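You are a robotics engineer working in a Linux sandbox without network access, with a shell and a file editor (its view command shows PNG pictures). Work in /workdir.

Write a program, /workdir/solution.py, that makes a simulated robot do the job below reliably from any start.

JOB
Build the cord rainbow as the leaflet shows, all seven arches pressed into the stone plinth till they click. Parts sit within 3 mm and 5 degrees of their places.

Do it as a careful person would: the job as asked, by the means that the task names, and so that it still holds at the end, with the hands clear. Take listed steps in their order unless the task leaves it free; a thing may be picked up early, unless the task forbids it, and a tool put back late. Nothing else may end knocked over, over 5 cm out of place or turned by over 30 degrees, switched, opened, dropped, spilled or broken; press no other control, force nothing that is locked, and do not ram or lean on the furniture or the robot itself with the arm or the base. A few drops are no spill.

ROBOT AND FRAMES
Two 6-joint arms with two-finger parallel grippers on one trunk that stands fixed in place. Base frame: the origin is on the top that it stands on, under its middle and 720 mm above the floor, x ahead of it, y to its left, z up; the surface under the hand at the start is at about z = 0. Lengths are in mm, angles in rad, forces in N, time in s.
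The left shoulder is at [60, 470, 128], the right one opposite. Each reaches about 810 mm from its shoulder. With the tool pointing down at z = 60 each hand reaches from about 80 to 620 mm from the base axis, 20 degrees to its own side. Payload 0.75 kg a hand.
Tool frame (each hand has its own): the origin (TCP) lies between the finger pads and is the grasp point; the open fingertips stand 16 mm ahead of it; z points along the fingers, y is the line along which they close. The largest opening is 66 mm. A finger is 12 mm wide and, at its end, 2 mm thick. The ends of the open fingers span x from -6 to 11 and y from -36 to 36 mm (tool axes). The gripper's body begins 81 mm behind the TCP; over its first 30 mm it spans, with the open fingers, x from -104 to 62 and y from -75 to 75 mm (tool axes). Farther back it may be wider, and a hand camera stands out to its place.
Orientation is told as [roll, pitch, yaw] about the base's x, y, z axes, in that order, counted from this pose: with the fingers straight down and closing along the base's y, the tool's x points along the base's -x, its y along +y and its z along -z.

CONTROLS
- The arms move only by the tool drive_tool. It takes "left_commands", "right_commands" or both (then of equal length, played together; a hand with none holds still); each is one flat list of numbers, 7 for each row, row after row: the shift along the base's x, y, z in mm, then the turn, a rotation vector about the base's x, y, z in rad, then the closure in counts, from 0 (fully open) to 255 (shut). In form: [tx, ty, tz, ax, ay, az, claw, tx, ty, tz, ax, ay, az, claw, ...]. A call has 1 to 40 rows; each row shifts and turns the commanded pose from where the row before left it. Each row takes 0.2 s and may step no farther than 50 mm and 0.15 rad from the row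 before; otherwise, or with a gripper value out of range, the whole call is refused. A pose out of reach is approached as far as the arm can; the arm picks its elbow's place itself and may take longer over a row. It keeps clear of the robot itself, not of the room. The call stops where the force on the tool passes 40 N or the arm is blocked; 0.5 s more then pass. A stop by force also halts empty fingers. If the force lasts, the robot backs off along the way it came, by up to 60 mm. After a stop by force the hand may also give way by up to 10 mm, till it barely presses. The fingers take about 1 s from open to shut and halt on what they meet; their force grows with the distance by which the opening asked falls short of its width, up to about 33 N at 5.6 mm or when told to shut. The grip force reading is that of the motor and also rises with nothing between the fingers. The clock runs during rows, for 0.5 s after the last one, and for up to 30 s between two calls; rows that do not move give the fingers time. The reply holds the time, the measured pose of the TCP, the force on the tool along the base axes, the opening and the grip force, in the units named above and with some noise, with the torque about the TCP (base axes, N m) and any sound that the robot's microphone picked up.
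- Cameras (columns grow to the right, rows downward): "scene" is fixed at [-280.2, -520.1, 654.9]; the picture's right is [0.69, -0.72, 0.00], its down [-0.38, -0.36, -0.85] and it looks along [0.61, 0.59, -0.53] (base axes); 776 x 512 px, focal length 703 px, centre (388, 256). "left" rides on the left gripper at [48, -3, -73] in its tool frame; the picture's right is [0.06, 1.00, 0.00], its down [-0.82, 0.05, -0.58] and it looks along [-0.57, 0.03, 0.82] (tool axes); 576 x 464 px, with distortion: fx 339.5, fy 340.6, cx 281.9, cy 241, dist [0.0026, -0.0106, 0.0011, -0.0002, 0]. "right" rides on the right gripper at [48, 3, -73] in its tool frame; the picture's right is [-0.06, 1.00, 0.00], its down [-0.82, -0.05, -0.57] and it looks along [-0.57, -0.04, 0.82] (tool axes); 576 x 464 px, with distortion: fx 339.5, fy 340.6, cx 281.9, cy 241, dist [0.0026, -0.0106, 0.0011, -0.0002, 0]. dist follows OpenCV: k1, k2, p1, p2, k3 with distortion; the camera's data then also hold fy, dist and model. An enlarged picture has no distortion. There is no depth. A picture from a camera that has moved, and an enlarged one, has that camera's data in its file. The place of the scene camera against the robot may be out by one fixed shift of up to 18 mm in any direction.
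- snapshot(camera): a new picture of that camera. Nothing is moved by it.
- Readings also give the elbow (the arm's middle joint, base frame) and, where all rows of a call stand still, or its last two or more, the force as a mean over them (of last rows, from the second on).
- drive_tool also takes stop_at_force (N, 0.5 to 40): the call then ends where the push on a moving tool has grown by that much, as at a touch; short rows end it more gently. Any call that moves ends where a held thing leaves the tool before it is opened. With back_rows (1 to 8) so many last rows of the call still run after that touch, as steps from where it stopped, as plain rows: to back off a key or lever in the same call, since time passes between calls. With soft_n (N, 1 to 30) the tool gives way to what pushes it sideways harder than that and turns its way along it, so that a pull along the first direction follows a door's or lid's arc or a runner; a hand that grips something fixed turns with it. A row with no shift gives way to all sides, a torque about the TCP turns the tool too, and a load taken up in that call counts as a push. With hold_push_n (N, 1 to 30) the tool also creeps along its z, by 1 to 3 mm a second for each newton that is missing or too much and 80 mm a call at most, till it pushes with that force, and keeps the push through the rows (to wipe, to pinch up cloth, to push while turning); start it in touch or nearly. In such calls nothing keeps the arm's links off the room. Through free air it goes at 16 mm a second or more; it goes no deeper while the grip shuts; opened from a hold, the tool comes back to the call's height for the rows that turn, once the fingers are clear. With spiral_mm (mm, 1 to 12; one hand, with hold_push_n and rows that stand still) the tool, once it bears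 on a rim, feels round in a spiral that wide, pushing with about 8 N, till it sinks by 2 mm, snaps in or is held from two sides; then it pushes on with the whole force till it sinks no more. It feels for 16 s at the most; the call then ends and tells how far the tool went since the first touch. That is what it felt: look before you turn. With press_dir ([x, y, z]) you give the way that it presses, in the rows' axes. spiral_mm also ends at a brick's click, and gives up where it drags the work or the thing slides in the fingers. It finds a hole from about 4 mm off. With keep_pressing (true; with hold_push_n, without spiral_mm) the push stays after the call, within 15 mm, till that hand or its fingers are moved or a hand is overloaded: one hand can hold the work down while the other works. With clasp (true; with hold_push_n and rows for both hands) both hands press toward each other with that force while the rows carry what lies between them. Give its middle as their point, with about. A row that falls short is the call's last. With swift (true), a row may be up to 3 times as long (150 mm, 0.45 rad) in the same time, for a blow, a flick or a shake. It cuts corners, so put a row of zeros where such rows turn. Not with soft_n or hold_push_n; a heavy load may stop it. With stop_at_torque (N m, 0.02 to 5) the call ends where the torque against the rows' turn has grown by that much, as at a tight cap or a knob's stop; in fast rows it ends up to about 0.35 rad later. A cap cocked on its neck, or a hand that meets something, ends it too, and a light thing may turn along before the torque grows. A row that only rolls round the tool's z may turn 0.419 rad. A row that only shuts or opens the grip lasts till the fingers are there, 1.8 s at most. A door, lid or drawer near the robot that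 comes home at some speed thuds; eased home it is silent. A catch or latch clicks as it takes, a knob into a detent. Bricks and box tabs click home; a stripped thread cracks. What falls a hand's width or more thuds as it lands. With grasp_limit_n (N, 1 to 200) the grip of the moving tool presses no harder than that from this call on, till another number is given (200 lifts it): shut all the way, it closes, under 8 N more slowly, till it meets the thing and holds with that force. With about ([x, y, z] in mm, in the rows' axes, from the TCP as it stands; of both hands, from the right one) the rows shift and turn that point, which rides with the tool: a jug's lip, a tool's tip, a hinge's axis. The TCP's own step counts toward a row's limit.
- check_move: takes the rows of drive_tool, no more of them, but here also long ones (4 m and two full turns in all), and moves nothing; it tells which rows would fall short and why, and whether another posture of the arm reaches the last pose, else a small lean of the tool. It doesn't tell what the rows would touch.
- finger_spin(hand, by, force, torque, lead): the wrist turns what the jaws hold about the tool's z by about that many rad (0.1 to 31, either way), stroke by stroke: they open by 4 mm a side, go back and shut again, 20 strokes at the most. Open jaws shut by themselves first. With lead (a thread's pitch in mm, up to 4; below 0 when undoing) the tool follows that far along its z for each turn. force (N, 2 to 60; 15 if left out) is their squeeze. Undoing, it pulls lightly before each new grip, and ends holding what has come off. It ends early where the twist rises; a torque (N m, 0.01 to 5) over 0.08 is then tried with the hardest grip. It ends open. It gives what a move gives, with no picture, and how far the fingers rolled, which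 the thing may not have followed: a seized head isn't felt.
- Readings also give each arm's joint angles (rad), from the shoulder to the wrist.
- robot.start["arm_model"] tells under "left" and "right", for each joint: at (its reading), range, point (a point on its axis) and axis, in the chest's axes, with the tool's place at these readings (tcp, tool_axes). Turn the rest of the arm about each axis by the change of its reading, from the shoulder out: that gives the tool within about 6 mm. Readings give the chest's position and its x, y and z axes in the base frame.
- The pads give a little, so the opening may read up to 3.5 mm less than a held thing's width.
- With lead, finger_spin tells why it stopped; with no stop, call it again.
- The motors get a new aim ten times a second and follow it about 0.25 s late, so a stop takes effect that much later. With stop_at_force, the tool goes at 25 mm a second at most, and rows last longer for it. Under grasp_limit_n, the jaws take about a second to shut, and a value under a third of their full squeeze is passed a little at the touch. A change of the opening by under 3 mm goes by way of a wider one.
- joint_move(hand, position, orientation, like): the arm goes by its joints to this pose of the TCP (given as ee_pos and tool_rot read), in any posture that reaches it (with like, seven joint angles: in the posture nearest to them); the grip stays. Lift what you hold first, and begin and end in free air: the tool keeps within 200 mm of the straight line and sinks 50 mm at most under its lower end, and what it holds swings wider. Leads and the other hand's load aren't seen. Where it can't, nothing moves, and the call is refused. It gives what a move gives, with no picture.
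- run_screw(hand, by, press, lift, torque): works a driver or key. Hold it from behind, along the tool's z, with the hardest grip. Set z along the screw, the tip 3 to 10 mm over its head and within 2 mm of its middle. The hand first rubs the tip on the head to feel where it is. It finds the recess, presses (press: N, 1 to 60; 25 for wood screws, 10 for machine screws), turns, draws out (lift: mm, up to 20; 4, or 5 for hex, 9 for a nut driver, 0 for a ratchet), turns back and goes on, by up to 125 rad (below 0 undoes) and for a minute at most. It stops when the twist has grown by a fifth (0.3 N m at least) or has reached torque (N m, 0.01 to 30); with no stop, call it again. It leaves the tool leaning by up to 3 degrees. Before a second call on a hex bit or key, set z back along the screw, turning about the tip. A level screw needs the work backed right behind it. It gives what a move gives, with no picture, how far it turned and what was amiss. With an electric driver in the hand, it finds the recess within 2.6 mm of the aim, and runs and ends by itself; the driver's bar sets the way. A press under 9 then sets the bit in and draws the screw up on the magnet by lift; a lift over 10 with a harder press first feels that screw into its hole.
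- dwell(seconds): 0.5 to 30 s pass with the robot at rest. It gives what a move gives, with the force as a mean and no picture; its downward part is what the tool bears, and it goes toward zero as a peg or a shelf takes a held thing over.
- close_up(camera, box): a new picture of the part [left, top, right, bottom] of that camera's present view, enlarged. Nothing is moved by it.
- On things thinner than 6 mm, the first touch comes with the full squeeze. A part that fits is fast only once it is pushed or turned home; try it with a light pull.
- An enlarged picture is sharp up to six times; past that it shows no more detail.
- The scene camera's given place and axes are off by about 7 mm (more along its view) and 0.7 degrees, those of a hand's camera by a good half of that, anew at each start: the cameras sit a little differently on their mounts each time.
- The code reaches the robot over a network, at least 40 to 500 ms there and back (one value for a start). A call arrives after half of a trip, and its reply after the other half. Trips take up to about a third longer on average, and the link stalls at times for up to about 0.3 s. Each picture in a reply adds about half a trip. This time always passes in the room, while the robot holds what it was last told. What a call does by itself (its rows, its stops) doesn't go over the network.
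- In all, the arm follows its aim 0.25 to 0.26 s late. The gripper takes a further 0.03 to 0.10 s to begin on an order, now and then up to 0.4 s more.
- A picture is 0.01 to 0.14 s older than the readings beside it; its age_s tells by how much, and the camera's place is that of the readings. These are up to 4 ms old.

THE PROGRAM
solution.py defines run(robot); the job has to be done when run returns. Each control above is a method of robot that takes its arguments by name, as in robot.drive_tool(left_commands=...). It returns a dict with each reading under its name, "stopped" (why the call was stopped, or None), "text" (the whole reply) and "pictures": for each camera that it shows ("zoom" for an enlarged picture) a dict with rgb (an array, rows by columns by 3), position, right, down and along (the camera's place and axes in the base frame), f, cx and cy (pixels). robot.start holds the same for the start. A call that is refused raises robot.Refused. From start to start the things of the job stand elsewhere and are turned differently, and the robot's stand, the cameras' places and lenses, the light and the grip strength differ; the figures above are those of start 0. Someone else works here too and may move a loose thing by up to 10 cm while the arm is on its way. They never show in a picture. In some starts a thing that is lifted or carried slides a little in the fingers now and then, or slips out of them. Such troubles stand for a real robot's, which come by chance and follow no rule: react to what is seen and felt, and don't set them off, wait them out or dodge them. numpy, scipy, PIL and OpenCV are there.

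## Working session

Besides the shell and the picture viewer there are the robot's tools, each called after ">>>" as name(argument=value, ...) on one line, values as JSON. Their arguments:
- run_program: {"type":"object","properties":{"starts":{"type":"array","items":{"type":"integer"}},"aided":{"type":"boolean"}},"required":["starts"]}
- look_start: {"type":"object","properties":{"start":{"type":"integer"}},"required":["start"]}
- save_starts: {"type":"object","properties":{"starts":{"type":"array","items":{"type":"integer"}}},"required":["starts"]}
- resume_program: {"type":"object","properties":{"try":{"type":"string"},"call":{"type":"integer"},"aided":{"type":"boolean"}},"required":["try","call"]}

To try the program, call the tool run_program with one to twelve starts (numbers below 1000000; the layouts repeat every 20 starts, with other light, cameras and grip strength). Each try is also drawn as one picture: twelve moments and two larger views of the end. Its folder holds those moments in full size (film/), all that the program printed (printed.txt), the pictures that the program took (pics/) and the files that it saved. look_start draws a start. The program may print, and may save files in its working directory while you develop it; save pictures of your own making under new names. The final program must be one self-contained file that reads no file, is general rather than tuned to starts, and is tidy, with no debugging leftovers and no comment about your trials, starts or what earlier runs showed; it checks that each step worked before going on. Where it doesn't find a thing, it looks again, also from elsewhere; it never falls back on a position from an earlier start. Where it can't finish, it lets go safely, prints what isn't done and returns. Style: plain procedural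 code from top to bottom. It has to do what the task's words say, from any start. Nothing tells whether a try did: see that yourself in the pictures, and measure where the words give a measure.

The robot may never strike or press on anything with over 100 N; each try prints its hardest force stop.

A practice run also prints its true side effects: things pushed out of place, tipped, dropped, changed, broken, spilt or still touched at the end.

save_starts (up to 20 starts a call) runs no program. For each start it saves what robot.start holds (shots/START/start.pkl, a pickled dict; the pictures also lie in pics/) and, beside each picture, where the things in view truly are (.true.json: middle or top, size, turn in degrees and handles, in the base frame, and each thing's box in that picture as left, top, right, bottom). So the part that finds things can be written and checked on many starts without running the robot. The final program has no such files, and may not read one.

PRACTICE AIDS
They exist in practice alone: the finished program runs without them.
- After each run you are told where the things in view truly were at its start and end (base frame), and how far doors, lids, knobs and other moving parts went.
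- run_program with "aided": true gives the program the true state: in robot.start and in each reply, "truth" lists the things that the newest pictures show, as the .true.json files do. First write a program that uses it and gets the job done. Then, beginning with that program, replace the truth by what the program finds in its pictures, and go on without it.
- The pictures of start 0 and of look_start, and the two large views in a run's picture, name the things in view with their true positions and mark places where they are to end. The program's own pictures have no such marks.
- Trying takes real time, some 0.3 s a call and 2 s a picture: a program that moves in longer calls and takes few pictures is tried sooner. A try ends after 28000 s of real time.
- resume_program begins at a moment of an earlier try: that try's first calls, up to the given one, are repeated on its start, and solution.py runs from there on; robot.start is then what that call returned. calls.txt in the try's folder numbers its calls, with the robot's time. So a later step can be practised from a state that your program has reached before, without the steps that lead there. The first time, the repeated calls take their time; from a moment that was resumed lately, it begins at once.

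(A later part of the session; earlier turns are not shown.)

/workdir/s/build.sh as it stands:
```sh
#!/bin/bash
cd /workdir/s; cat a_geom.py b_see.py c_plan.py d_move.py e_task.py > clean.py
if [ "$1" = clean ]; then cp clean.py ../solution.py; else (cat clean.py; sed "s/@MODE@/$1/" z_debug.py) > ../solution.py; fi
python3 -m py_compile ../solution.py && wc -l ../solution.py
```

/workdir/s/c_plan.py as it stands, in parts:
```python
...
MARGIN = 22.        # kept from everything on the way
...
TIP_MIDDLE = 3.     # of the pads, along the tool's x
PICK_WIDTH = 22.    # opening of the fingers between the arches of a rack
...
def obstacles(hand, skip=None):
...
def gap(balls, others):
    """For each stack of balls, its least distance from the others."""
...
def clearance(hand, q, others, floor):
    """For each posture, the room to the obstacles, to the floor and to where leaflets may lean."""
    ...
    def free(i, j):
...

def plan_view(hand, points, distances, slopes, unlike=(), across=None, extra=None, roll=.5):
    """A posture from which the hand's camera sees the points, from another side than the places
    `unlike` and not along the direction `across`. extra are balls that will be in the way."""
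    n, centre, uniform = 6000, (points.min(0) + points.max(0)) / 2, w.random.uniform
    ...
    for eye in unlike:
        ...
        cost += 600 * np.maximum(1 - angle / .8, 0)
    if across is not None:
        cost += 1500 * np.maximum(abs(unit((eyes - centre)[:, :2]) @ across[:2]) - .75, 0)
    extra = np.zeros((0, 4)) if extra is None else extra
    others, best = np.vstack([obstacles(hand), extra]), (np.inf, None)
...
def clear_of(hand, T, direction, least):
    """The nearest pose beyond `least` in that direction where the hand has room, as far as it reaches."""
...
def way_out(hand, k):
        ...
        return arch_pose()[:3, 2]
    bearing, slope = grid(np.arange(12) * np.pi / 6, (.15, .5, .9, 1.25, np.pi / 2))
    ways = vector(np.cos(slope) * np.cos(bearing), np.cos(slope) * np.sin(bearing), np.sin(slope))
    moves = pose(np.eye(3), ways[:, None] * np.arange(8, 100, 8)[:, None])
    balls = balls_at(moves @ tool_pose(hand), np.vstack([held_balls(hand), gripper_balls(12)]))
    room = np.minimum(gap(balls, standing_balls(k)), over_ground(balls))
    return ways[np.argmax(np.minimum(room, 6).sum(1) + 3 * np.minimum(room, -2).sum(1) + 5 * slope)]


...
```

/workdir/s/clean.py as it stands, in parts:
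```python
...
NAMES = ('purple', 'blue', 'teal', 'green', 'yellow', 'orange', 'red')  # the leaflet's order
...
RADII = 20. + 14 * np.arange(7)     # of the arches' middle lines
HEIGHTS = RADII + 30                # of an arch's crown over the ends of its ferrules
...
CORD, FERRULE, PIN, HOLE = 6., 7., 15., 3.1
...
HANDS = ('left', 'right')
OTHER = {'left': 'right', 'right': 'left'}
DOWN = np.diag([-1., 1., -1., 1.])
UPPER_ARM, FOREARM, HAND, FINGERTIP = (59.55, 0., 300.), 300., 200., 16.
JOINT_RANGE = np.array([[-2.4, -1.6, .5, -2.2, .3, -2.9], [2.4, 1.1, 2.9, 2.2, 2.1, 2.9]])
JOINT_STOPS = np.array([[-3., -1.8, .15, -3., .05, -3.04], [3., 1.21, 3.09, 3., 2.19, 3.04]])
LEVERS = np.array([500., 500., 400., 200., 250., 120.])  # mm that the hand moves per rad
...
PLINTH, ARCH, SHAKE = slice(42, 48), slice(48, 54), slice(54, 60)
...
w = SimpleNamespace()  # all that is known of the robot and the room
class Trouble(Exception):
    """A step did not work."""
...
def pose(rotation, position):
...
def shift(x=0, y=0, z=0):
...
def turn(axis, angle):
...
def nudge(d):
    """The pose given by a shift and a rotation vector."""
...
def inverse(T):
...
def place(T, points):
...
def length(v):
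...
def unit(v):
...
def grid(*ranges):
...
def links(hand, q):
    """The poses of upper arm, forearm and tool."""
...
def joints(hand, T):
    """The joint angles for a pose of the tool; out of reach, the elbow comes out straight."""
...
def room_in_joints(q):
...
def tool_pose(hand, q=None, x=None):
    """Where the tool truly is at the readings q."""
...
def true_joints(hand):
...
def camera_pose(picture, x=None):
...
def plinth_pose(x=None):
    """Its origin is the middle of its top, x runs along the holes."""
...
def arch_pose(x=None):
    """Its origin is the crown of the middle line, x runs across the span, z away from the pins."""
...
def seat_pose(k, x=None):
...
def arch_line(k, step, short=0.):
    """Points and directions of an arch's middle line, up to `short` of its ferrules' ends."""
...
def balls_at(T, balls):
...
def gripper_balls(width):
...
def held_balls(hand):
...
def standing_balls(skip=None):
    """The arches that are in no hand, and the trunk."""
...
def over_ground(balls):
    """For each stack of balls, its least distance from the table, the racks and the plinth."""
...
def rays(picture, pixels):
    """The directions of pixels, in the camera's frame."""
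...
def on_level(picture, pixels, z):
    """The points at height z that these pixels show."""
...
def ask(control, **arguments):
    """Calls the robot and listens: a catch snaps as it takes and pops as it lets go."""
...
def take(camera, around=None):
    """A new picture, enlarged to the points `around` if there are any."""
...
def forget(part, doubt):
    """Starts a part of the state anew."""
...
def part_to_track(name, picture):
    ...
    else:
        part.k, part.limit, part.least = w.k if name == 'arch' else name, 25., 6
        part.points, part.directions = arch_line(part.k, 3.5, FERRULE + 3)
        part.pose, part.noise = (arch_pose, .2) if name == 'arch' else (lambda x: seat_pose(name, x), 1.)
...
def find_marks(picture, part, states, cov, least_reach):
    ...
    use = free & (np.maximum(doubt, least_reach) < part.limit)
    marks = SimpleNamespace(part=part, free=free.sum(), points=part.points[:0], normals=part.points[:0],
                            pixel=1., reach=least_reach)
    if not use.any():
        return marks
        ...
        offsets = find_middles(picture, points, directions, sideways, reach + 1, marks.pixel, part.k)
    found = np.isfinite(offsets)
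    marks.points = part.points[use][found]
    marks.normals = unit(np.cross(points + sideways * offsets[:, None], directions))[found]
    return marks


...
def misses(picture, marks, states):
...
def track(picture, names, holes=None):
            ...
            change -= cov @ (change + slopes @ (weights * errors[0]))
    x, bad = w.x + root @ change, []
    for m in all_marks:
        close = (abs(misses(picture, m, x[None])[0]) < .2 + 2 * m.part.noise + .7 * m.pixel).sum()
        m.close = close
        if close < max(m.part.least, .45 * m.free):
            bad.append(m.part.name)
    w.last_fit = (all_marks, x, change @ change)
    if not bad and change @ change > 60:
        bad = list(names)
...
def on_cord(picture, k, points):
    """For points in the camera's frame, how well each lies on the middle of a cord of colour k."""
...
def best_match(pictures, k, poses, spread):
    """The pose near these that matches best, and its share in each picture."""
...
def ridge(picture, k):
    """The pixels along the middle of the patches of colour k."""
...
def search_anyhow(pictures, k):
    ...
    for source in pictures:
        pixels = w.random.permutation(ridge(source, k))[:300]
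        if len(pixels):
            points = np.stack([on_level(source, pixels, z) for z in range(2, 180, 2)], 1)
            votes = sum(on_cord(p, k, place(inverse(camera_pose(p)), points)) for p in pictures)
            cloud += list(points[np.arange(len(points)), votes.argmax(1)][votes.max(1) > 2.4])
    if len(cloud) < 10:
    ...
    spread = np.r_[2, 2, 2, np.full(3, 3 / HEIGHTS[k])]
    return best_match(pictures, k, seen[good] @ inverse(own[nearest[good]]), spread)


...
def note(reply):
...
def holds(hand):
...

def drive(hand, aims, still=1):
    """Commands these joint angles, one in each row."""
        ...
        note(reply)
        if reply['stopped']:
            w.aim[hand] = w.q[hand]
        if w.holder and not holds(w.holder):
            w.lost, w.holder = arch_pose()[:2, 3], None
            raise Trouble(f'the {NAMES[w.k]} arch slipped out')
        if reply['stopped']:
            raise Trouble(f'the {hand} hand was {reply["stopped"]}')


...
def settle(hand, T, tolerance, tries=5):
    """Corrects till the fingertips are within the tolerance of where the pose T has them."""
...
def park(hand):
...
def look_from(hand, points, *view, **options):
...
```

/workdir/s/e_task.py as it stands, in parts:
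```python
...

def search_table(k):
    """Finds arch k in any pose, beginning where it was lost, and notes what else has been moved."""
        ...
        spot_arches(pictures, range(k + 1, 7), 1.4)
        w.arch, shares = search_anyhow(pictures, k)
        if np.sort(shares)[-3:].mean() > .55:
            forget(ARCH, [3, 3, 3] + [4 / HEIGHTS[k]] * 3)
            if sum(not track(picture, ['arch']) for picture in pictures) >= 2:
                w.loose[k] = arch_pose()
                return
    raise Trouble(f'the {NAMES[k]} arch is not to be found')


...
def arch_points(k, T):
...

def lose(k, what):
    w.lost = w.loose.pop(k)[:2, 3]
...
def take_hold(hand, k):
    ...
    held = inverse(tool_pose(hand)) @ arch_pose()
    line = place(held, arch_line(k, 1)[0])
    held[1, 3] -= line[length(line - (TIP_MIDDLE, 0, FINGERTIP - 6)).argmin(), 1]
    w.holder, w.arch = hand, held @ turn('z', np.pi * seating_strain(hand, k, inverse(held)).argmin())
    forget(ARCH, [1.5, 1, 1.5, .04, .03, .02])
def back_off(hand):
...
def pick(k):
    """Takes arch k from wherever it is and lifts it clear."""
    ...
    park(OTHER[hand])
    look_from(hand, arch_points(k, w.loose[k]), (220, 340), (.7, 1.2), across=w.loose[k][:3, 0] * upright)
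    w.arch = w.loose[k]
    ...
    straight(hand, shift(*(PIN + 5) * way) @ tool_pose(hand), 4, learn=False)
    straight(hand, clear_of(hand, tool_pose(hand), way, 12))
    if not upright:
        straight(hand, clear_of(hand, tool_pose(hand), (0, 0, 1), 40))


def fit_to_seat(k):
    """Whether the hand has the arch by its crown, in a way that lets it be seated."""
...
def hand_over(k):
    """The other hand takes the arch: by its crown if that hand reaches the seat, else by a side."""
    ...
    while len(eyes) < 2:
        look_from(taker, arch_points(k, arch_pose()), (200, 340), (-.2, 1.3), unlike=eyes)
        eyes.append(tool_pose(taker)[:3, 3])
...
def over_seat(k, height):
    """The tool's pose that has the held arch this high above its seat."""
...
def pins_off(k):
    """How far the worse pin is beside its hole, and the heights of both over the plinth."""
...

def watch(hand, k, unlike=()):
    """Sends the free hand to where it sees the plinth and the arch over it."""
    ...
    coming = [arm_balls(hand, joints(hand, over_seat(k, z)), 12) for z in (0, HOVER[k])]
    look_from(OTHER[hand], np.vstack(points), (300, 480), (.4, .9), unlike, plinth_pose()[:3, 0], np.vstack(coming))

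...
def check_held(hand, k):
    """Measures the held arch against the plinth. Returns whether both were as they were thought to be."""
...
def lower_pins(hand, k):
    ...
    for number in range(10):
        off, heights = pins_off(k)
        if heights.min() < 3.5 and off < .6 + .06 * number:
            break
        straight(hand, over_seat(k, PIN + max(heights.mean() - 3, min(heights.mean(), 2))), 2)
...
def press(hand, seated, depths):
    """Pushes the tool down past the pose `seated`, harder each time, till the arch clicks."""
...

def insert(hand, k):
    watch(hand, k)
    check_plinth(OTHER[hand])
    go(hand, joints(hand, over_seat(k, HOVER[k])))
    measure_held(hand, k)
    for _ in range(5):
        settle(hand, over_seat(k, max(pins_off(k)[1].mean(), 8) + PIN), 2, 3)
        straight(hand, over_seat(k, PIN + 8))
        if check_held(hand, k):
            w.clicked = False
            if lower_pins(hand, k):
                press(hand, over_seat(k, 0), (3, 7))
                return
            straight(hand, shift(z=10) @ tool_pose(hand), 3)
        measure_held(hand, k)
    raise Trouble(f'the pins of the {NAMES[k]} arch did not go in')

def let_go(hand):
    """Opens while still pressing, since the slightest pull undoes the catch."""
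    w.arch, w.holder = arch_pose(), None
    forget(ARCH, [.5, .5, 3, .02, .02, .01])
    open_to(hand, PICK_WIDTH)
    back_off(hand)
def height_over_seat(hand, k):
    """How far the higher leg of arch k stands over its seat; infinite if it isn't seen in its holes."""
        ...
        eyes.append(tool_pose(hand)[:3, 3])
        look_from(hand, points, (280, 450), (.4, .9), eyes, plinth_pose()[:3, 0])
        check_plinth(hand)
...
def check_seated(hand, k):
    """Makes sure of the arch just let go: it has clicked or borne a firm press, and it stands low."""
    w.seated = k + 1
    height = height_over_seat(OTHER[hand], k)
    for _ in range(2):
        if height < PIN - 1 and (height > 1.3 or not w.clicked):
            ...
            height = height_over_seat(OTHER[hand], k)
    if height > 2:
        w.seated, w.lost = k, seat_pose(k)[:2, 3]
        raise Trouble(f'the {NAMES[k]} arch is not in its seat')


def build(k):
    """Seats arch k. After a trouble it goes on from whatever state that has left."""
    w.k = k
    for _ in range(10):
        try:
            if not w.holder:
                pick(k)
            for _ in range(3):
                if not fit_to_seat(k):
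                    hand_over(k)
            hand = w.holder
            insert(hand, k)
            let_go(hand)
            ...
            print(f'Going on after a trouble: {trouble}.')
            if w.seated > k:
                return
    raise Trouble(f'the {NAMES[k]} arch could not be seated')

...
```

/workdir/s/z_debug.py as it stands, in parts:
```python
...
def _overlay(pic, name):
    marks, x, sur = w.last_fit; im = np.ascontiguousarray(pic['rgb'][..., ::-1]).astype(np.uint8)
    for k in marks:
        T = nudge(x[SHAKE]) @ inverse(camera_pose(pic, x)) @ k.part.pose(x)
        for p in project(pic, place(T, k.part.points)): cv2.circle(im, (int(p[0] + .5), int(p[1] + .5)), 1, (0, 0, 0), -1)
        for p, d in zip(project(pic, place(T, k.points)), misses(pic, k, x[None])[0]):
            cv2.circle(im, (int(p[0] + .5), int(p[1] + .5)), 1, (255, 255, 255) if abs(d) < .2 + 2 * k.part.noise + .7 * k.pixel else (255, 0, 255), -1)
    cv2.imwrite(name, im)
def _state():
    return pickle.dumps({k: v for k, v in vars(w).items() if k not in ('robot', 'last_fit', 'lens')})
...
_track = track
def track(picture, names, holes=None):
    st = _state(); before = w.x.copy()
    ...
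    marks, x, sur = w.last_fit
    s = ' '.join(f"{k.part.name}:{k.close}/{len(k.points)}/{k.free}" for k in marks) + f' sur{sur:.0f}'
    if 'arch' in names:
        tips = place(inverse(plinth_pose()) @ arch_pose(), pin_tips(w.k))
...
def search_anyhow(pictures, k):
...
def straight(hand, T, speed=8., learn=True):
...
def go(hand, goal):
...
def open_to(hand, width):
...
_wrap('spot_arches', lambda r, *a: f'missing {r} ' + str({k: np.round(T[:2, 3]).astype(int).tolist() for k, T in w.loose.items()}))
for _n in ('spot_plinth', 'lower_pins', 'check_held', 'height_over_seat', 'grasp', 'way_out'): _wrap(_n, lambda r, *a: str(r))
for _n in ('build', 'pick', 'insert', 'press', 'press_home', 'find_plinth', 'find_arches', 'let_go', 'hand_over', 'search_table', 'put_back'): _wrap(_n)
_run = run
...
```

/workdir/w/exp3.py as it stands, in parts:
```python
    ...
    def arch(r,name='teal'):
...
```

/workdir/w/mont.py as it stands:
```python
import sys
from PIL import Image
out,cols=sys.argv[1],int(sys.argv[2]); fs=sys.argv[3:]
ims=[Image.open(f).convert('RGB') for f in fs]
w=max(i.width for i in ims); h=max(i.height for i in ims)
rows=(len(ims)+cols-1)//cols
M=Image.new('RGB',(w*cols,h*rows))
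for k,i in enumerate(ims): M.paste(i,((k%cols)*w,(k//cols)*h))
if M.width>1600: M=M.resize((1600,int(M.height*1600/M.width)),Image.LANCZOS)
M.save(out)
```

```bash
cd /workdir/runs/014_start42; sed -n '308,343p;609,645p' log.txt | grep -v -E "> plan|spot_arch" | cut -c1-170 | grep -v "straight.*w 2[12]"; cd /workdir/s; python3 tly.py ../runs/014_start42/lying_195.pkl; cp /tmp/o.png /tmp/o1.png;  python3 tly.py ../runs/014_start42/lying_390.pkl; python3 ../w/mont.py /tmp/o2.png 2 /tmp/o1.png /tmp/o.png
```

```text
 394.1 #195 track r  ok arch:43/43/43 sur1 dtips [-1.5 -1.  -3.9 -1.2  0.9 -4.7]
 394.1 #195 track r  ok arch:66/66/67 sur2 dtips [ 0.8  0.7 -0.4  0.5 -0.9 -1.1]
 394.1 #195 track r  ok arch:51/51/51 sur2 dtips [ 0.7  0.1 -0.2  0.5 -1.  -0.5]
 394.1 #195 track r  ok arch:67/67/67 sur1 dtips [ 0.1 -0.3  0.2  0.1 -0.2  0.2]
 394.1 #195 < plan_grasp inf None 
 394.1 #195 < plan_grasp 18.1 right at [-62.   11.5 -62.9] z [   0. -100.   -0.]
 402.6 #196 go r [ 235.6 -250.6  258. ] err [-1.   2.7 -0.6] 1.1deg w 66.0
 402.6 #197 track r  ok arch:49/49/49 sur0 dtips [-0.3 -0.   0.  -0.2  0.6  1.1]
 402.6 #197 < plan_grasp inf None 
 402.6 #197 < plan_grasp 19.2 right at [-62.   11.5 -78. ] z [   0. -100.   -0.]
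 402.6 #197 > grasp right
 405.5 #198 open r 22.0 -> 22.3 0.0 shifted [1.1 0.6 0.2]
 408.7 #199 go r [ 358.7 -325.9   80.3] err [-2.8  0.8  0.3] 1.1deg w 22.3
 409.9 #201 track r  ok arch:18/18/20 sur0 dtips [ 0.4  0.2 -0.4  0.4 -0.3 -1.1]
 413.0 #204 track r  ok arch:14/14/14 sur1 dtips [ 0.   0.  -0.1  0.  -0.2  0. ]
 416.3 #206 open r 0 -> 10.5 24.8 shifted [0.1 0.1 0.3]
 416.3 #206 < grasp True
 416.3 #206 > way_out right 3
 416.3 #206 < way_out [-0.2 -0.3  0.9]
 418.5 #207 straight r 20.0 err [ 0.1 -1.5  0.5] 0.6deg  F [-1.1, 0.9, -8.8] w 10.4
 419.7 #208 straight r 12.0 err [-0.3 -1.1  0.2] 0.6deg  F [-1.8, -0.9, -9.7] w 10.4
 423.8 #209 TRUTH CHANGE orange cord arch [ 347. -248.   78.  -29.    0.] -> [ 351. -240.   78.  -29.    8.]
 423.8 #209 straight r 120.0 err [ 1.  -1.4 -1.3] 0.5deg  F [-0.7, -0.5, -9.8] w 10.5
 423.8 #209 > hand_over 3
 423.8 #209 < plan_hand_over [ 1.1 -0.1  1.7  0.   1.  -0.2] at [-3.  -0.   8.5] z [   0.    0. -100.]
 427.4 #210 TRUTH CHANGE orange cord arch [ 351. -240.   78.  -29.    8.] -> [ 350. -219.   78.  -22.    7.]
 427.4 #210 TRUTH CHANGE arch rack124.0 [ 326. -286.   11. -119.    0.] -> [ 337. -253.   11. -112.    0.]
 818.6 #390 track l  ok arch:48/48/48 sur11 dtips [-7.6  2.  -1.4  2.4 -4.2  1.8]
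 818.6 #390 track l  ok arch:76/76/79 sur2 dtips [-0.9 -0.1  1.5  1.1 -1.2 -2.1]
 818.6 #390 track l  ok arch:64/64/66 sur2 dtips [ 0.2 -0.   0.4  0.5 -0.2  0.2]
 818.6 #390 track l  ok arch:71/71/71 sur8 dtips [-0.7  0.2 -0.3 -0.3 -0.   0.5]
 818.6 #390 < plan_grasp inf None 
 818.6 #390 < plan_grasp 7.8 left at [-80.5  -7.8 -98. ] z [50.  86.6 -0. ]
 821.7 #391 go l [182.9 211.3 229.3] err [ 0.7 -0.2  0.2] 1.0deg w 65.9
 821.7 #392 track l  ok arch:70/70/70 sur1 dtips [-0.  -1.1  1.5  0.1 -1.1  4. ]
 821.7 #392 < plan_grasp inf None 
 821.7 #392 < plan_grasp 7.8 left at [-80.5  -7.8 -98. ] z [50.  86.6 -0. ]
 821.7 #392 > grasp left
 824.7 #393 open l 22.0 -> 22.2 0.1 shifted [-0.6  0.   1. ]
 829.9 #394 go l [282.8 412.5  71.9] err [-0.2 -1.5  1.1] 1.0deg w 22.2
 829.9 #395 track l  ok arch:27/27/27 sur5 dtips [-0.9  0.8 -0.9 -0.6  0.6 -2.7]
 833.0 #398 track l  ok arch:12/12/16 sur1 dtips [ 0.4 -0.   0.1 -0.3  0.3  0.1]
 838.8 #402 open l 0 -> 10.8 24.9 shifted [ 0.1 -0.4  0. ]
 838.8 #402 < grasp True
 838.8 #402 > way_out left 4
 838.8 #402 < way_out [0.2 0.3 0.9]
 841.1 #403 straight l 20.0 err [ 4.2 -0.2  0. ] 0.5deg  F [0.1, -1.0, -8.5] w 10.7
 842.7 #404 straight l 32.0 err [ 4.2  1.1 -0.5] 0.3deg  F [-0.1, -1.5, -9.5] w 10.7
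 846.6 #405 TRUTH CHANGE red cord arch [250. 310.  85.  23.   0.] -> [253. 303.  85.  23.   7.]
 846.6 #405 straight l 120.0 err [ 2.4  0.1 -0.4] 0.5deg  F [0.7, 0.0, -7.8] w 10.6
 846.6 #405 > hand_over 4
 846.6 #405 < plan_hand_over [-0.6 -0.4  1.8 -0.4  1.3 -1.9] at [-3.  -1.5  8.4] z [  0.   17.4 -98.5]
 850.0 #406 TRUTH CHANGE red cord arch [253. 303.  85.  23.   7.] -> [247. 317.  85.  23.   7.]
 850.0 #406 go l [277.6 209.7 310.5] err [3.9 0.8 0.6] 0.6deg w 10.6
[0.76 0.97 0.82 0.99] [ 332. -267.   28.  -43.   90.] [ 334.92 -264.02   29.28] 94.63653167352558
[0.84 1.   0.88 0.94] [212. 333.  28.  24.  90.] [207.43 333.04  26.6 ] 89.88559576226781
```

View /tmp/o2.png

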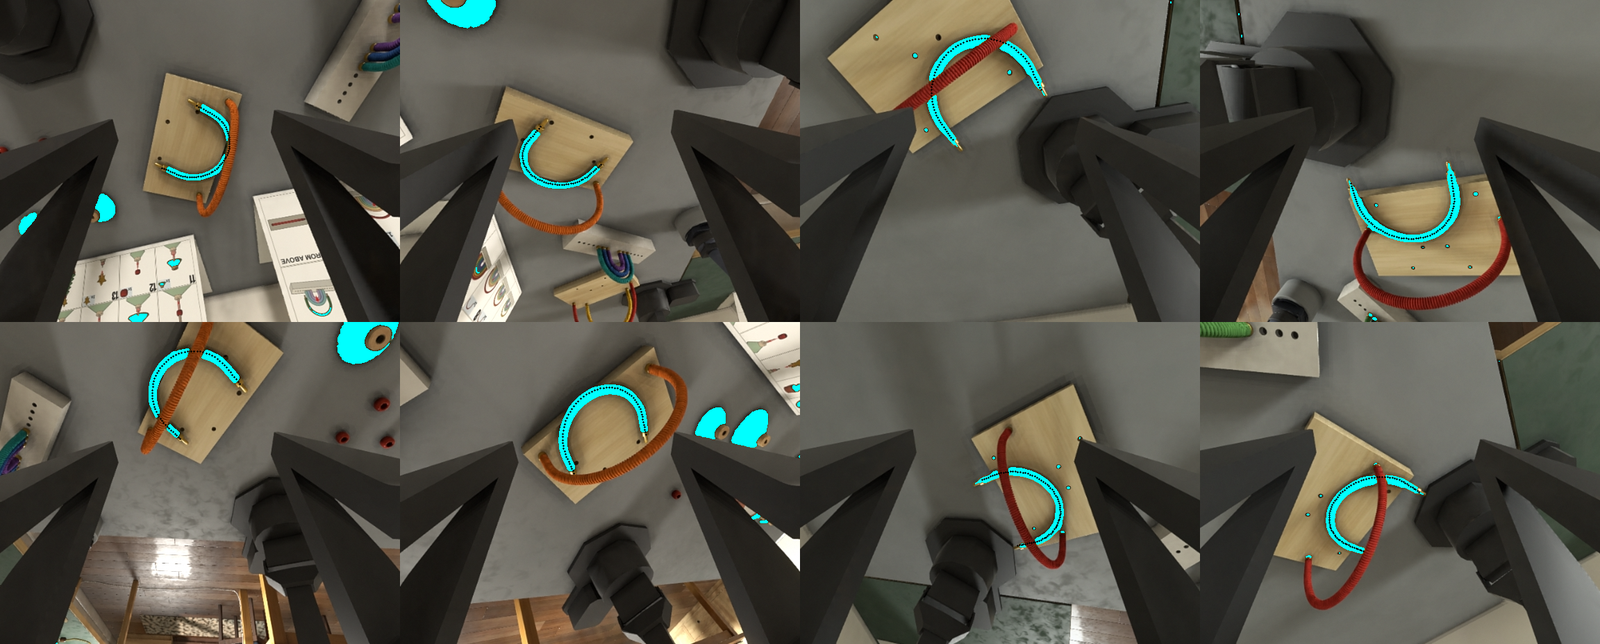

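```bash
cd /workdir/s; python3 - <<'E'
import re
def sub(f, old, new, n=1):
    s=open(f).read(); assert s.count(old)==n, (f, old, s.count(old)); open(f,'w').write(s.replace(old,new))

sub('a_geom.py', "[[-3., -1.8, .15, -3., .05, -3.04]", "[[-3., -1.8, .28, -3., .05, -3.04]")

# ---- seeing
sub('b_see.py', """        part.k, part.limit, part.least = w.k if name == 'arch' else name, 25., 6
""", """        part.k, part.limit, part.least = (w.k, 25., 6) if name == 'arch' else (name, 25., 0)
""")
sub('b_see.py', """    marks = SimpleNamespace(part=part, free=free.sum(), points=part.points[:0], normals=part.points[:0],
                            pixel=1., reach=least_reach)
""", """    marks = SimpleNamespace(part=part, free=free, found=use, points=part.points[:0], normals=part.points[:0],
                            pixel=1., reach=least_reach)
""")
sub('b_see.py', """    found = np.isfinite(offsets)
    marks.points = part.points[use][found]
    marks.normals = unit(np.cross(points + sideways * offsets[:, None], directions))[found]
    return marks
""", """    marks.found = np.flatnonzero(use)[np.isfinite(offsets)]
    marks.points = part.points[marks.found]
    marks.normals = unit(np.cross(points + sideways * offsets[:, None], directions))[np.isfinite(offsets)]
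    return marks
""")
sub('b_see.py', """def track(picture, names, holes=None):""", """def fits(picture, marks, x):
    \"\"\"Whether enough of a part lies on its marks. An arch slid along its bow lacks only a leg.\"\"\"
    close, tolerance = np.zeros(len(marks.free), bool), .2 + 2 * marks.part.noise + .7 * marks.pixel
    close[marks.found] = abs(misses(picture, marks, x[None])[0]) < tolerance
    legs = (np.s_[:6], np.s_[-6:]) if marks.part.name == 'arch' else ()
    return (close.sum() >= max(marks.part.least, .45 * marks.free.sum())
            and all(close[leg].sum() > .5 * marks.free[leg].sum() - 2 for leg in legs))


def track(picture, names, holes=None):""")
sub('b_see.py', """    x, bad = w.x + root @ change, []
    for m in all_marks:
        close = (abs(misses(picture, m, x[None])[0]) < .2 + 2 * m.part.noise + .7 * m.pixel).sum()
        m.close = close
        if close < max(m.part.least, .45 * m.free):
            bad.append(m.part.name)
    w.last_fit = (all_marks, x, change @ change)
""", """    x = w.x + root @ change
    bad = [m.part.name for m in all_marks if not fits(picture, m, x)]
    w.last_fit = (all_marks, x, change @ change)  # DEBUG
""")
sub('b_see.py', """        pixels = w.random.permutation(ridge(source, k))[:300]
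        if len(pixels):
            points = np.stack([on_level(source, pixels, z) for z in range(2, 180, 2)], 1)
            votes = sum(on_cord(p, k, place(inverse(camera_pose(p)), points)) for p in pictures)
""", """        directions = rays(source, w.random.permutation(ridge(source, k))[:300])
        if len(directions):
            points = place(camera_pose(source), directions[:, None] * np.arange(120, 560, 2.5)[:, None])
            votes = sum(on_cord(p, k, place(inverse(camera_pose(p)), points)) for p in pictures) * (points[..., 2] > 0)
""")
sub('b_see.py', """    return best_match(pictures, k, seen[good] @ inverse(own[nearest[good]]), spread)
""", """    bow = best_match(pictures, k, seen[good] @ inverse(own[nearest[good]]), spread)[0]
    slides = shift(z=-RADII[k]) @ turn('y', np.arange(72) * np.pi / 36) @ shift(z=RADII[k])
    return best_match(pictures, k, bow @ slides, spread)
""")

# ---- planning
sub('c_plan.py', """def plan_view(hand, points, distances, slopes, unlike=(), across=None, extra=None, roll=.5):
    \"\"\"A posture from which the hand's camera sees the points, from another side than the places
    `unlike` and not along the direction `across`. extra are balls that will be in the way.\"\"\"""",
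"""def plan_view(hand, points, distances, slopes, unlike=(), arch=None, extra=None, roll=.5):
    \"\"\"A posture from which the hand's camera sees the points, from another side than the places
    `unlike`, and an arch in that pose not edge on. extra are balls that will be in the way.\"\"\"""")
sub('c_plan.py', """    if across is not None:
        cost += 1500 * np.maximum(abs(unit((eyes - centre)[:, :2]) @ across[:2]) - .75, 0)
""", """    if arch is not None:
        cost += 1500 * np.maximum(.48 - abs(unit(eyes - centre) @ arch[:3, 1]), 0)
""")
sub('c_plan.py', """    moves = pose(np.eye(3), ways[:, None] * np.arange(8, 100, 8)[:, None])
    balls = balls_at(moves @ tool_pose(hand), np.vstack([held_balls(hand), gripper_balls(12)]))
    room = np.minimum(gap(balls, standing_balls(k)), over_ground(balls))
    return ways[np.argmax(np.minimum(room, 6).sum(1) + 3 * np.minimum(room, -2).sum(1) + 5 * slope)]
""", """    tools = pose(np.eye(3), ways[:, None] * np.arange(8, 150, 8)[:, None]) @ tool_pose(hand)
    balls = balls_at(tools, np.vstack([held_balls(hand), gripper_balls(12)]))
    room = np.minimum(gap(balls, standing_balls(k)), over_ground(balls))
    room[room_in_joints(joints(hand, tools)) < -.1] = -2
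    return ways[np.argmax(np.minimum(room, 12).sum(1) + 6 * np.minimum(room, 0).sum(1) + 10 * slope)]
""")
sub('c_plan.py', """    bearing, slope = grid(np.arange(12) * np.pi / 6, (.15, .5, .9, 1.25, np.pi / 2))""",
"""    bearing, slope = grid(np.arange(18) * np.pi / 9, (.15, .4, .65, .9, 1.25, np.pi / 2))""")

# ---- moving
sub('d_move.py', """def drive(hand, aims, still=1):""", """def anchor(hand):
    \"\"\"Commands the pose that the arm has: after a call that ended early, its command is unknown.\"\"\"
    w.aim[hand] = np.clip(w.q[hand], *JOINT_STOPS)
    T = links(hand, w.aim[hand])[2] @ DOWN
    note(ask('joint_move', hand=hand, position=T[:3, 3].tolist(), like=np.insert(w.aim[hand], 2, 0).tolist(),
             orientation=Rotation.from_matrix(T[:3, :3]).as_euler('xyz').tolist()))


def drive(hand, aims, still=1):""")
sub('d_move.py', """        if reply['stopped']:
            w.aim[hand] = w.q[hand]
        if w.holder and not holds(w.holder):
            w.lost, w.holder = arch_pose()[:2, 3], None
            raise Trouble(f'the {NAMES[w.k]} arch slipped out')
        if reply['stopped']:
            raise Trouble(f'the {hand} hand was {reply["stopped"]}')
""", """        ended = reply['stopped'] or ''.join(re.findall('.*out of reach.*', reply['text']))
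        if ended:
            anchor(hand)
            anchor(OTHER[hand])
        if w.holder and not holds(w.holder):
            w.lost, w.holder = arch_pose()[:2, 3], None
            raise Trouble(f'the {NAMES[w.k]} arch slipped out')
        if ended:
            raise Trouble(ended)
""")

# ---- task
sub('e_task.py', """def search_table(k):""", """def locate(pictures, k):
    \"\"\"Finds arch k anew in these pictures, in any pose. Returns whether that worked.\"\"\"
    T, shares = search_anyhow(pictures, k)
    if np.sort(shares)[-3:].mean() < .55:
        return False
    w.arch = inverse(tool_pose(w.holder)) @ T if w.holder else T
    forget(ARCH, [3, 3, 3] + [4 / HEIGHTS[k]] * 3)
    return sum(not track(picture, ['arch']) for picture in pictures) >= 2


def search_table(k):""")
sub('e_task.py', """        w.arch, shares = search_anyhow(pictures, k)
        if np.sort(shares)[-3:].mean() > .55:
            forget(ARCH, [3, 3, 3] + [4 / HEIGHTS[k]] * 3)
            if sum(not track(picture, ['arch']) for picture in pictures) >= 2:
                w.loose[k] = arch_pose()
                return
    raise Trouble(f'the {NAMES[k]} arch is not to be found')
""", """        if locate(pictures, k):
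            w.loose[k] = arch_pose()
            return
    raise Trouble(f'the {NAMES[k]} arch is not to be found')


def find_held(k):
    \"\"\"Shows the held arch to the other hand, which finds out how it sits in the fingers now.\"\"\"
    hand, pictures = OTHER[w.holder], []
    park(hand)
    go(w.holder, joints(w.holder, shift(240, .15 * w.shoulder[w.holder][1], 290) @ DOWN))
    for _ in range(4):
        eyes = [camera_pose(picture)[:3, 3] for picture in pictures]
        look_from(hand, arch_points(k, arch_pose()), (280, 430), (-.2, 1.3), eyes, arch_pose())
        pictures.append(take(hand))
    before = w.arch @ nudge(w.x[ARCH])
    if not locate(pictures, k) or length(cord_between_fingers(k, w.arch @ nudge(w.x[ARCH]))) > 15:
        w.arch = before
        forget(ARCH, [3, 1.5, 3, .08, .05, .03])
        raise Trouble(f'the held {NAMES[k]} arch could not be made out')
""")
sub('e_task.py', """def lose(k, what):""", """def cord_between_fingers(k, held):
    \"\"\"The way from the middle of the pads to the cord, for the arch at `held` in the tool's frame.\"\"\"
    line = place(held, arch_line(k, 1)[0]) - (TIP_MIDDLE, 0, FINGERTIP - 6)
    return line[length(line).argmin()]


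def lose(k, what):""")
sub('e_task.py', """    line = place(held, arch_line(k, 1)[0])
    held[1, 3] -= line[length(line - (TIP_MIDDLE, 0, FINGERTIP - 6)).argmin(), 1]
""", """    held[1, 3] -= cord_between_fingers(k, held)[1]
""")
sub('e_task.py', """(220, 340), (.7, 1.2), across=w.loose[k][:3, 0] * upright)""", """(220, 340), (.7, 1.2), arch=w.loose[k])""")
sub('e_task.py', """    straight(hand, clear_of(hand, tool_pose(hand), way, 12))
    if not upright:
        straight(hand, clear_of(hand, tool_pose(hand), (0, 0, 1), 40))
""", """    straight(hand, clear_of(hand, tool_pose(hand), way, 12 if upright else 80))
    if not upright:
        find_held(k)
""")
sub('e_task.py', """(200, 340), (-.2, 1.3), unlike=eyes)""", """(200, 340), (-.2, 1.3), eyes, arch_pose())""")
sub('e_task.py', """(.4, .9), unlike, plinth_pose()[:3, 0], np.vstack(coming))""", """(.4, .9), unlike, plinth_pose(), np.vstack(coming))""")
sub('e_task.py', """(.4, .9), eyes, plinth_pose()[:3, 0])""", """(.4, .9), eyes, plinth_pose())""")
sub('e_task.py', """def insert(hand, k):
    watch(hand, k)""", """def insert(hand, k):
    \"\"\"Brings the held arch into its holes and presses it down.\"\"\"
    watch(hand, k)""")
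sub('e_task.py', """    for _ in range(5):
        settle(hand, over_seat(k, max(""", """    for _ in range(5):
        if not fit_to_seat(k):
            raise Trouble(f'the {NAMES[k]} arch has turned in the fingers')
        settle(hand, over_seat(k, max(""")
sub('e_task.py', """                press(hand, over_seat(k, 0), (3, 7))
                return
            straight(hand, shift(z=10) @ tool_pose(hand), 3)
""", """                press(hand, over_seat(k, 0), (3, 7))
                if w.clicked or check_held(hand, k) and pins_are_in(k, 8):
                    return
            straight(hand, shift(z=PIN + 10) @ tool_pose(hand), 3)
""")
sub('e_task.py', """    off, heights = pins_off(k)
    return off < 2.5 and heights.max() < -2.5
""", """    return pins_are_in(k, 2.5)
""")
sub('e_task.py', """def watch(hand, k, unlike=()):""", """def pins_are_in(k, depth):
    off, heights = pins_off(k)
    return off < 2.5 and heights.max() < -depth


def watch(hand, k, unlike=()):""")
sub('e_task.py', """    w.arch, w.holder = arch_pose(), None
    forget(ARCH, [.5, .5, 3, .02, .02, .01])
""", """    w.loose[w.k], w.holder = arch_pose(), None
""")
sub('e_task.py', """    w.seated = k + 1
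    height = height_over_seat(OTHER[hand], k)
""", """    height = height_over_seat(OTHER[hand], k)
""")
sub('e_task.py', """    if height > 2:
        w.seated, w.lost = k, seat_pose(k)[:2, 3]
        raise Trouble(f'the {NAMES[k]} arch is not in its seat')
""", """    if height > 2:
        lose(k, 'is not in its seat')
    del w.loose[k]
    w.seated = k + 1


def free_hands():
    \"\"\"Opens and draws back each empty hand that a trouble has left close to something.\"\"\"
    for hand in HANDS:
        if hand != w.holder and clearance(hand, true_joints(hand), obstacles(hand), 0)[0] < MARGIN / 2:
            open_to(hand, PICK_WIDTH)
            back_off(hand)
""")
sub('e_task.py', """    for _ in range(10):
        try:
            if not w.holder:
                pick(k)
            for _ in range(3):
                if not fit_to_seat(k):
                    hand_over(k)
            hand = w.holder
""", """    for attempt in range(10):
        try:
            if attempt:
                free_hands()
            if w.holder:
                find_held(k)
            else:
                pick(k)
            for _ in range(3):
                if not fit_to_seat(k):
                    hand_over(k)
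            hand = w.holder
""")
sub('e_task.py', """            if w.seated > k:
                return
""", "")

# ---- debug
sub('z_debug.py', """    s = ' '.join(f"{k.part.name}:{k.close}/{len(k.points)}/{k.free}" for k in marks) + f' sur{sur:.0f}'
""", """    s = ''
    for k in marks:
        c = np.zeros(len(k.free), bool); c[k.found] = abs(misses(picture, k, x[None])[0]) < .2 + 2 * k.part.noise + .7 * k.pixel
        s += f"{k.part.name}:{c.sum()}/{len(k.points)}/{k.free.sum()} "
        if k.part.name == 'arch': s += f"legs {c[:6].sum()}/{k.free[:6].sum()},{c[-6:].sum()}/{k.free[-6:].sum()} "
    s += f'sur{sur:.0f}'
""")
sub('z_debug.py', "'search_table', 'put_back')", "'search_table', 'put_back', 'find_held', 'anchor', 'back_off')")
sub('z_debug.py', "'grasp', 'way_out')", "'grasp', 'way_out', 'locate')")
s=open('build.sh').read().replace('cp clean.py ../solution.py','grep -v "# DEBUG" clean.py > ../solution.py'); open('build.sh','w').write(s)
E
./build.sh; for f in ../runs/014_start*/lying_*.pkl; do echo $f; python3 tly.py $f; done
```

```text
1663 ../solution.py
../runs/014_start40/lying_199.pkl
[1.   0.89 0.82 1.  ] [330. 332.  20.  31.  84.] [335.77 332.85  20.45] 84.5869969699837
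../runs/014_start40/lying_274.pkl
[0.99 0.96 0.45 0.99] [208. -88.  29.  43.  78.] [212.49 -88.67  29.65] 77.38800008921635
../runs/014_start40/lying_341.pkl
[0.99 0.99 1.   1.  ] [228. 221.  85.  21.   7.] [233.   220.96  84.83] 6.243066833585178
../runs/014_start41/lying_196.pkl
[0.98 0.95 0.98 0.87] [225.  35.  64.   9.   0.] [219.49  35.03  62.28] 4.5183602014600535
../runs/014_start41/lying_266.pkl
[1.   0.99 0.59 0.8 ] [221. 110.  23.   9.  65.] [214.89 109.12  23.05] 62.35260933298235
../runs/014_start41/lying_62.pkl
[0.95 0.92 0.89 0.85] [ 88. 335.  33. 102. 141.] [ 86.18 331.6   34.21] 149.73050406788423
../runs/014_start41/lying_72.pkl
[0.74 0.76 0.91 0.94] [ 89. 336.  33. 103. 140.] [ 86.99 333.42  34.83] 147.50787662305603
../runs/014_start41/lying_83.pkl
[0.85 0.93 0.89 0.67] [ 90. 336.  32. 104. 139.] [ 88.02 334.44  33.61] 142.8257326177298
../runs/014_start41/lying_94.pkl
[0.85 0.94 0.9  0.69] [ 91. 337.  32. 105. 139.] [ 88.07 334.07  32.4 ] 145.30693316783092
../runs/014_start42/lying_195.pkl
[0.76 0.97 0.82 0.99] [ 332. -267.   28.  -43.   90.] [ 334.89 -264.06   29.05] 94.37924576980734
../runs/014_start42/lying_291.pkl
[0.98 0.84 0.88 0.98] [267.  65.  31. 133. 119.] [269.1   70.56  30.87] 124.67888091728635
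../runs/014_start42/lying_390.pkl
[0.84 1.   0.88 0.94] [212. 333.  28.  24.  90.] [207.96 332.95  26.96] 90.19008923530158
../runs/014_start42/lying_530.pkl
[1.   1.   1.   0.99] [ 350. -219.   78.  -22.    7.] [ 351.28 -213.89   80.41] 6.542175005804657
../runs/014_start42/lying_587.pkl
[0.98 0.99 0.99 0.95] [247. 317.  85.  23.   7.] [242.19 317.9   84.64] 7.083942016878046
../runs/014_start50/lying_109.pkl
[0.71 0.97 0.98 0.52] [  54. -235.    6. -167.   90.] [  53.94 -236.44   10.02] 88.9192716929199
../runs/014_start50/lying_253.pkl
[0.98 0.96 0.8  0.98] [361. -56.  67.  21.  45.] [361.4  -61.03  69.9 ] 45.39812073920062
../runs/014_start50/lying_352.pkl
[0.74 0.74 0.58 0.86] [268.  -8.  78. -12.   7.] [294.43 -25.57  55.02] 83.74801923297815
```

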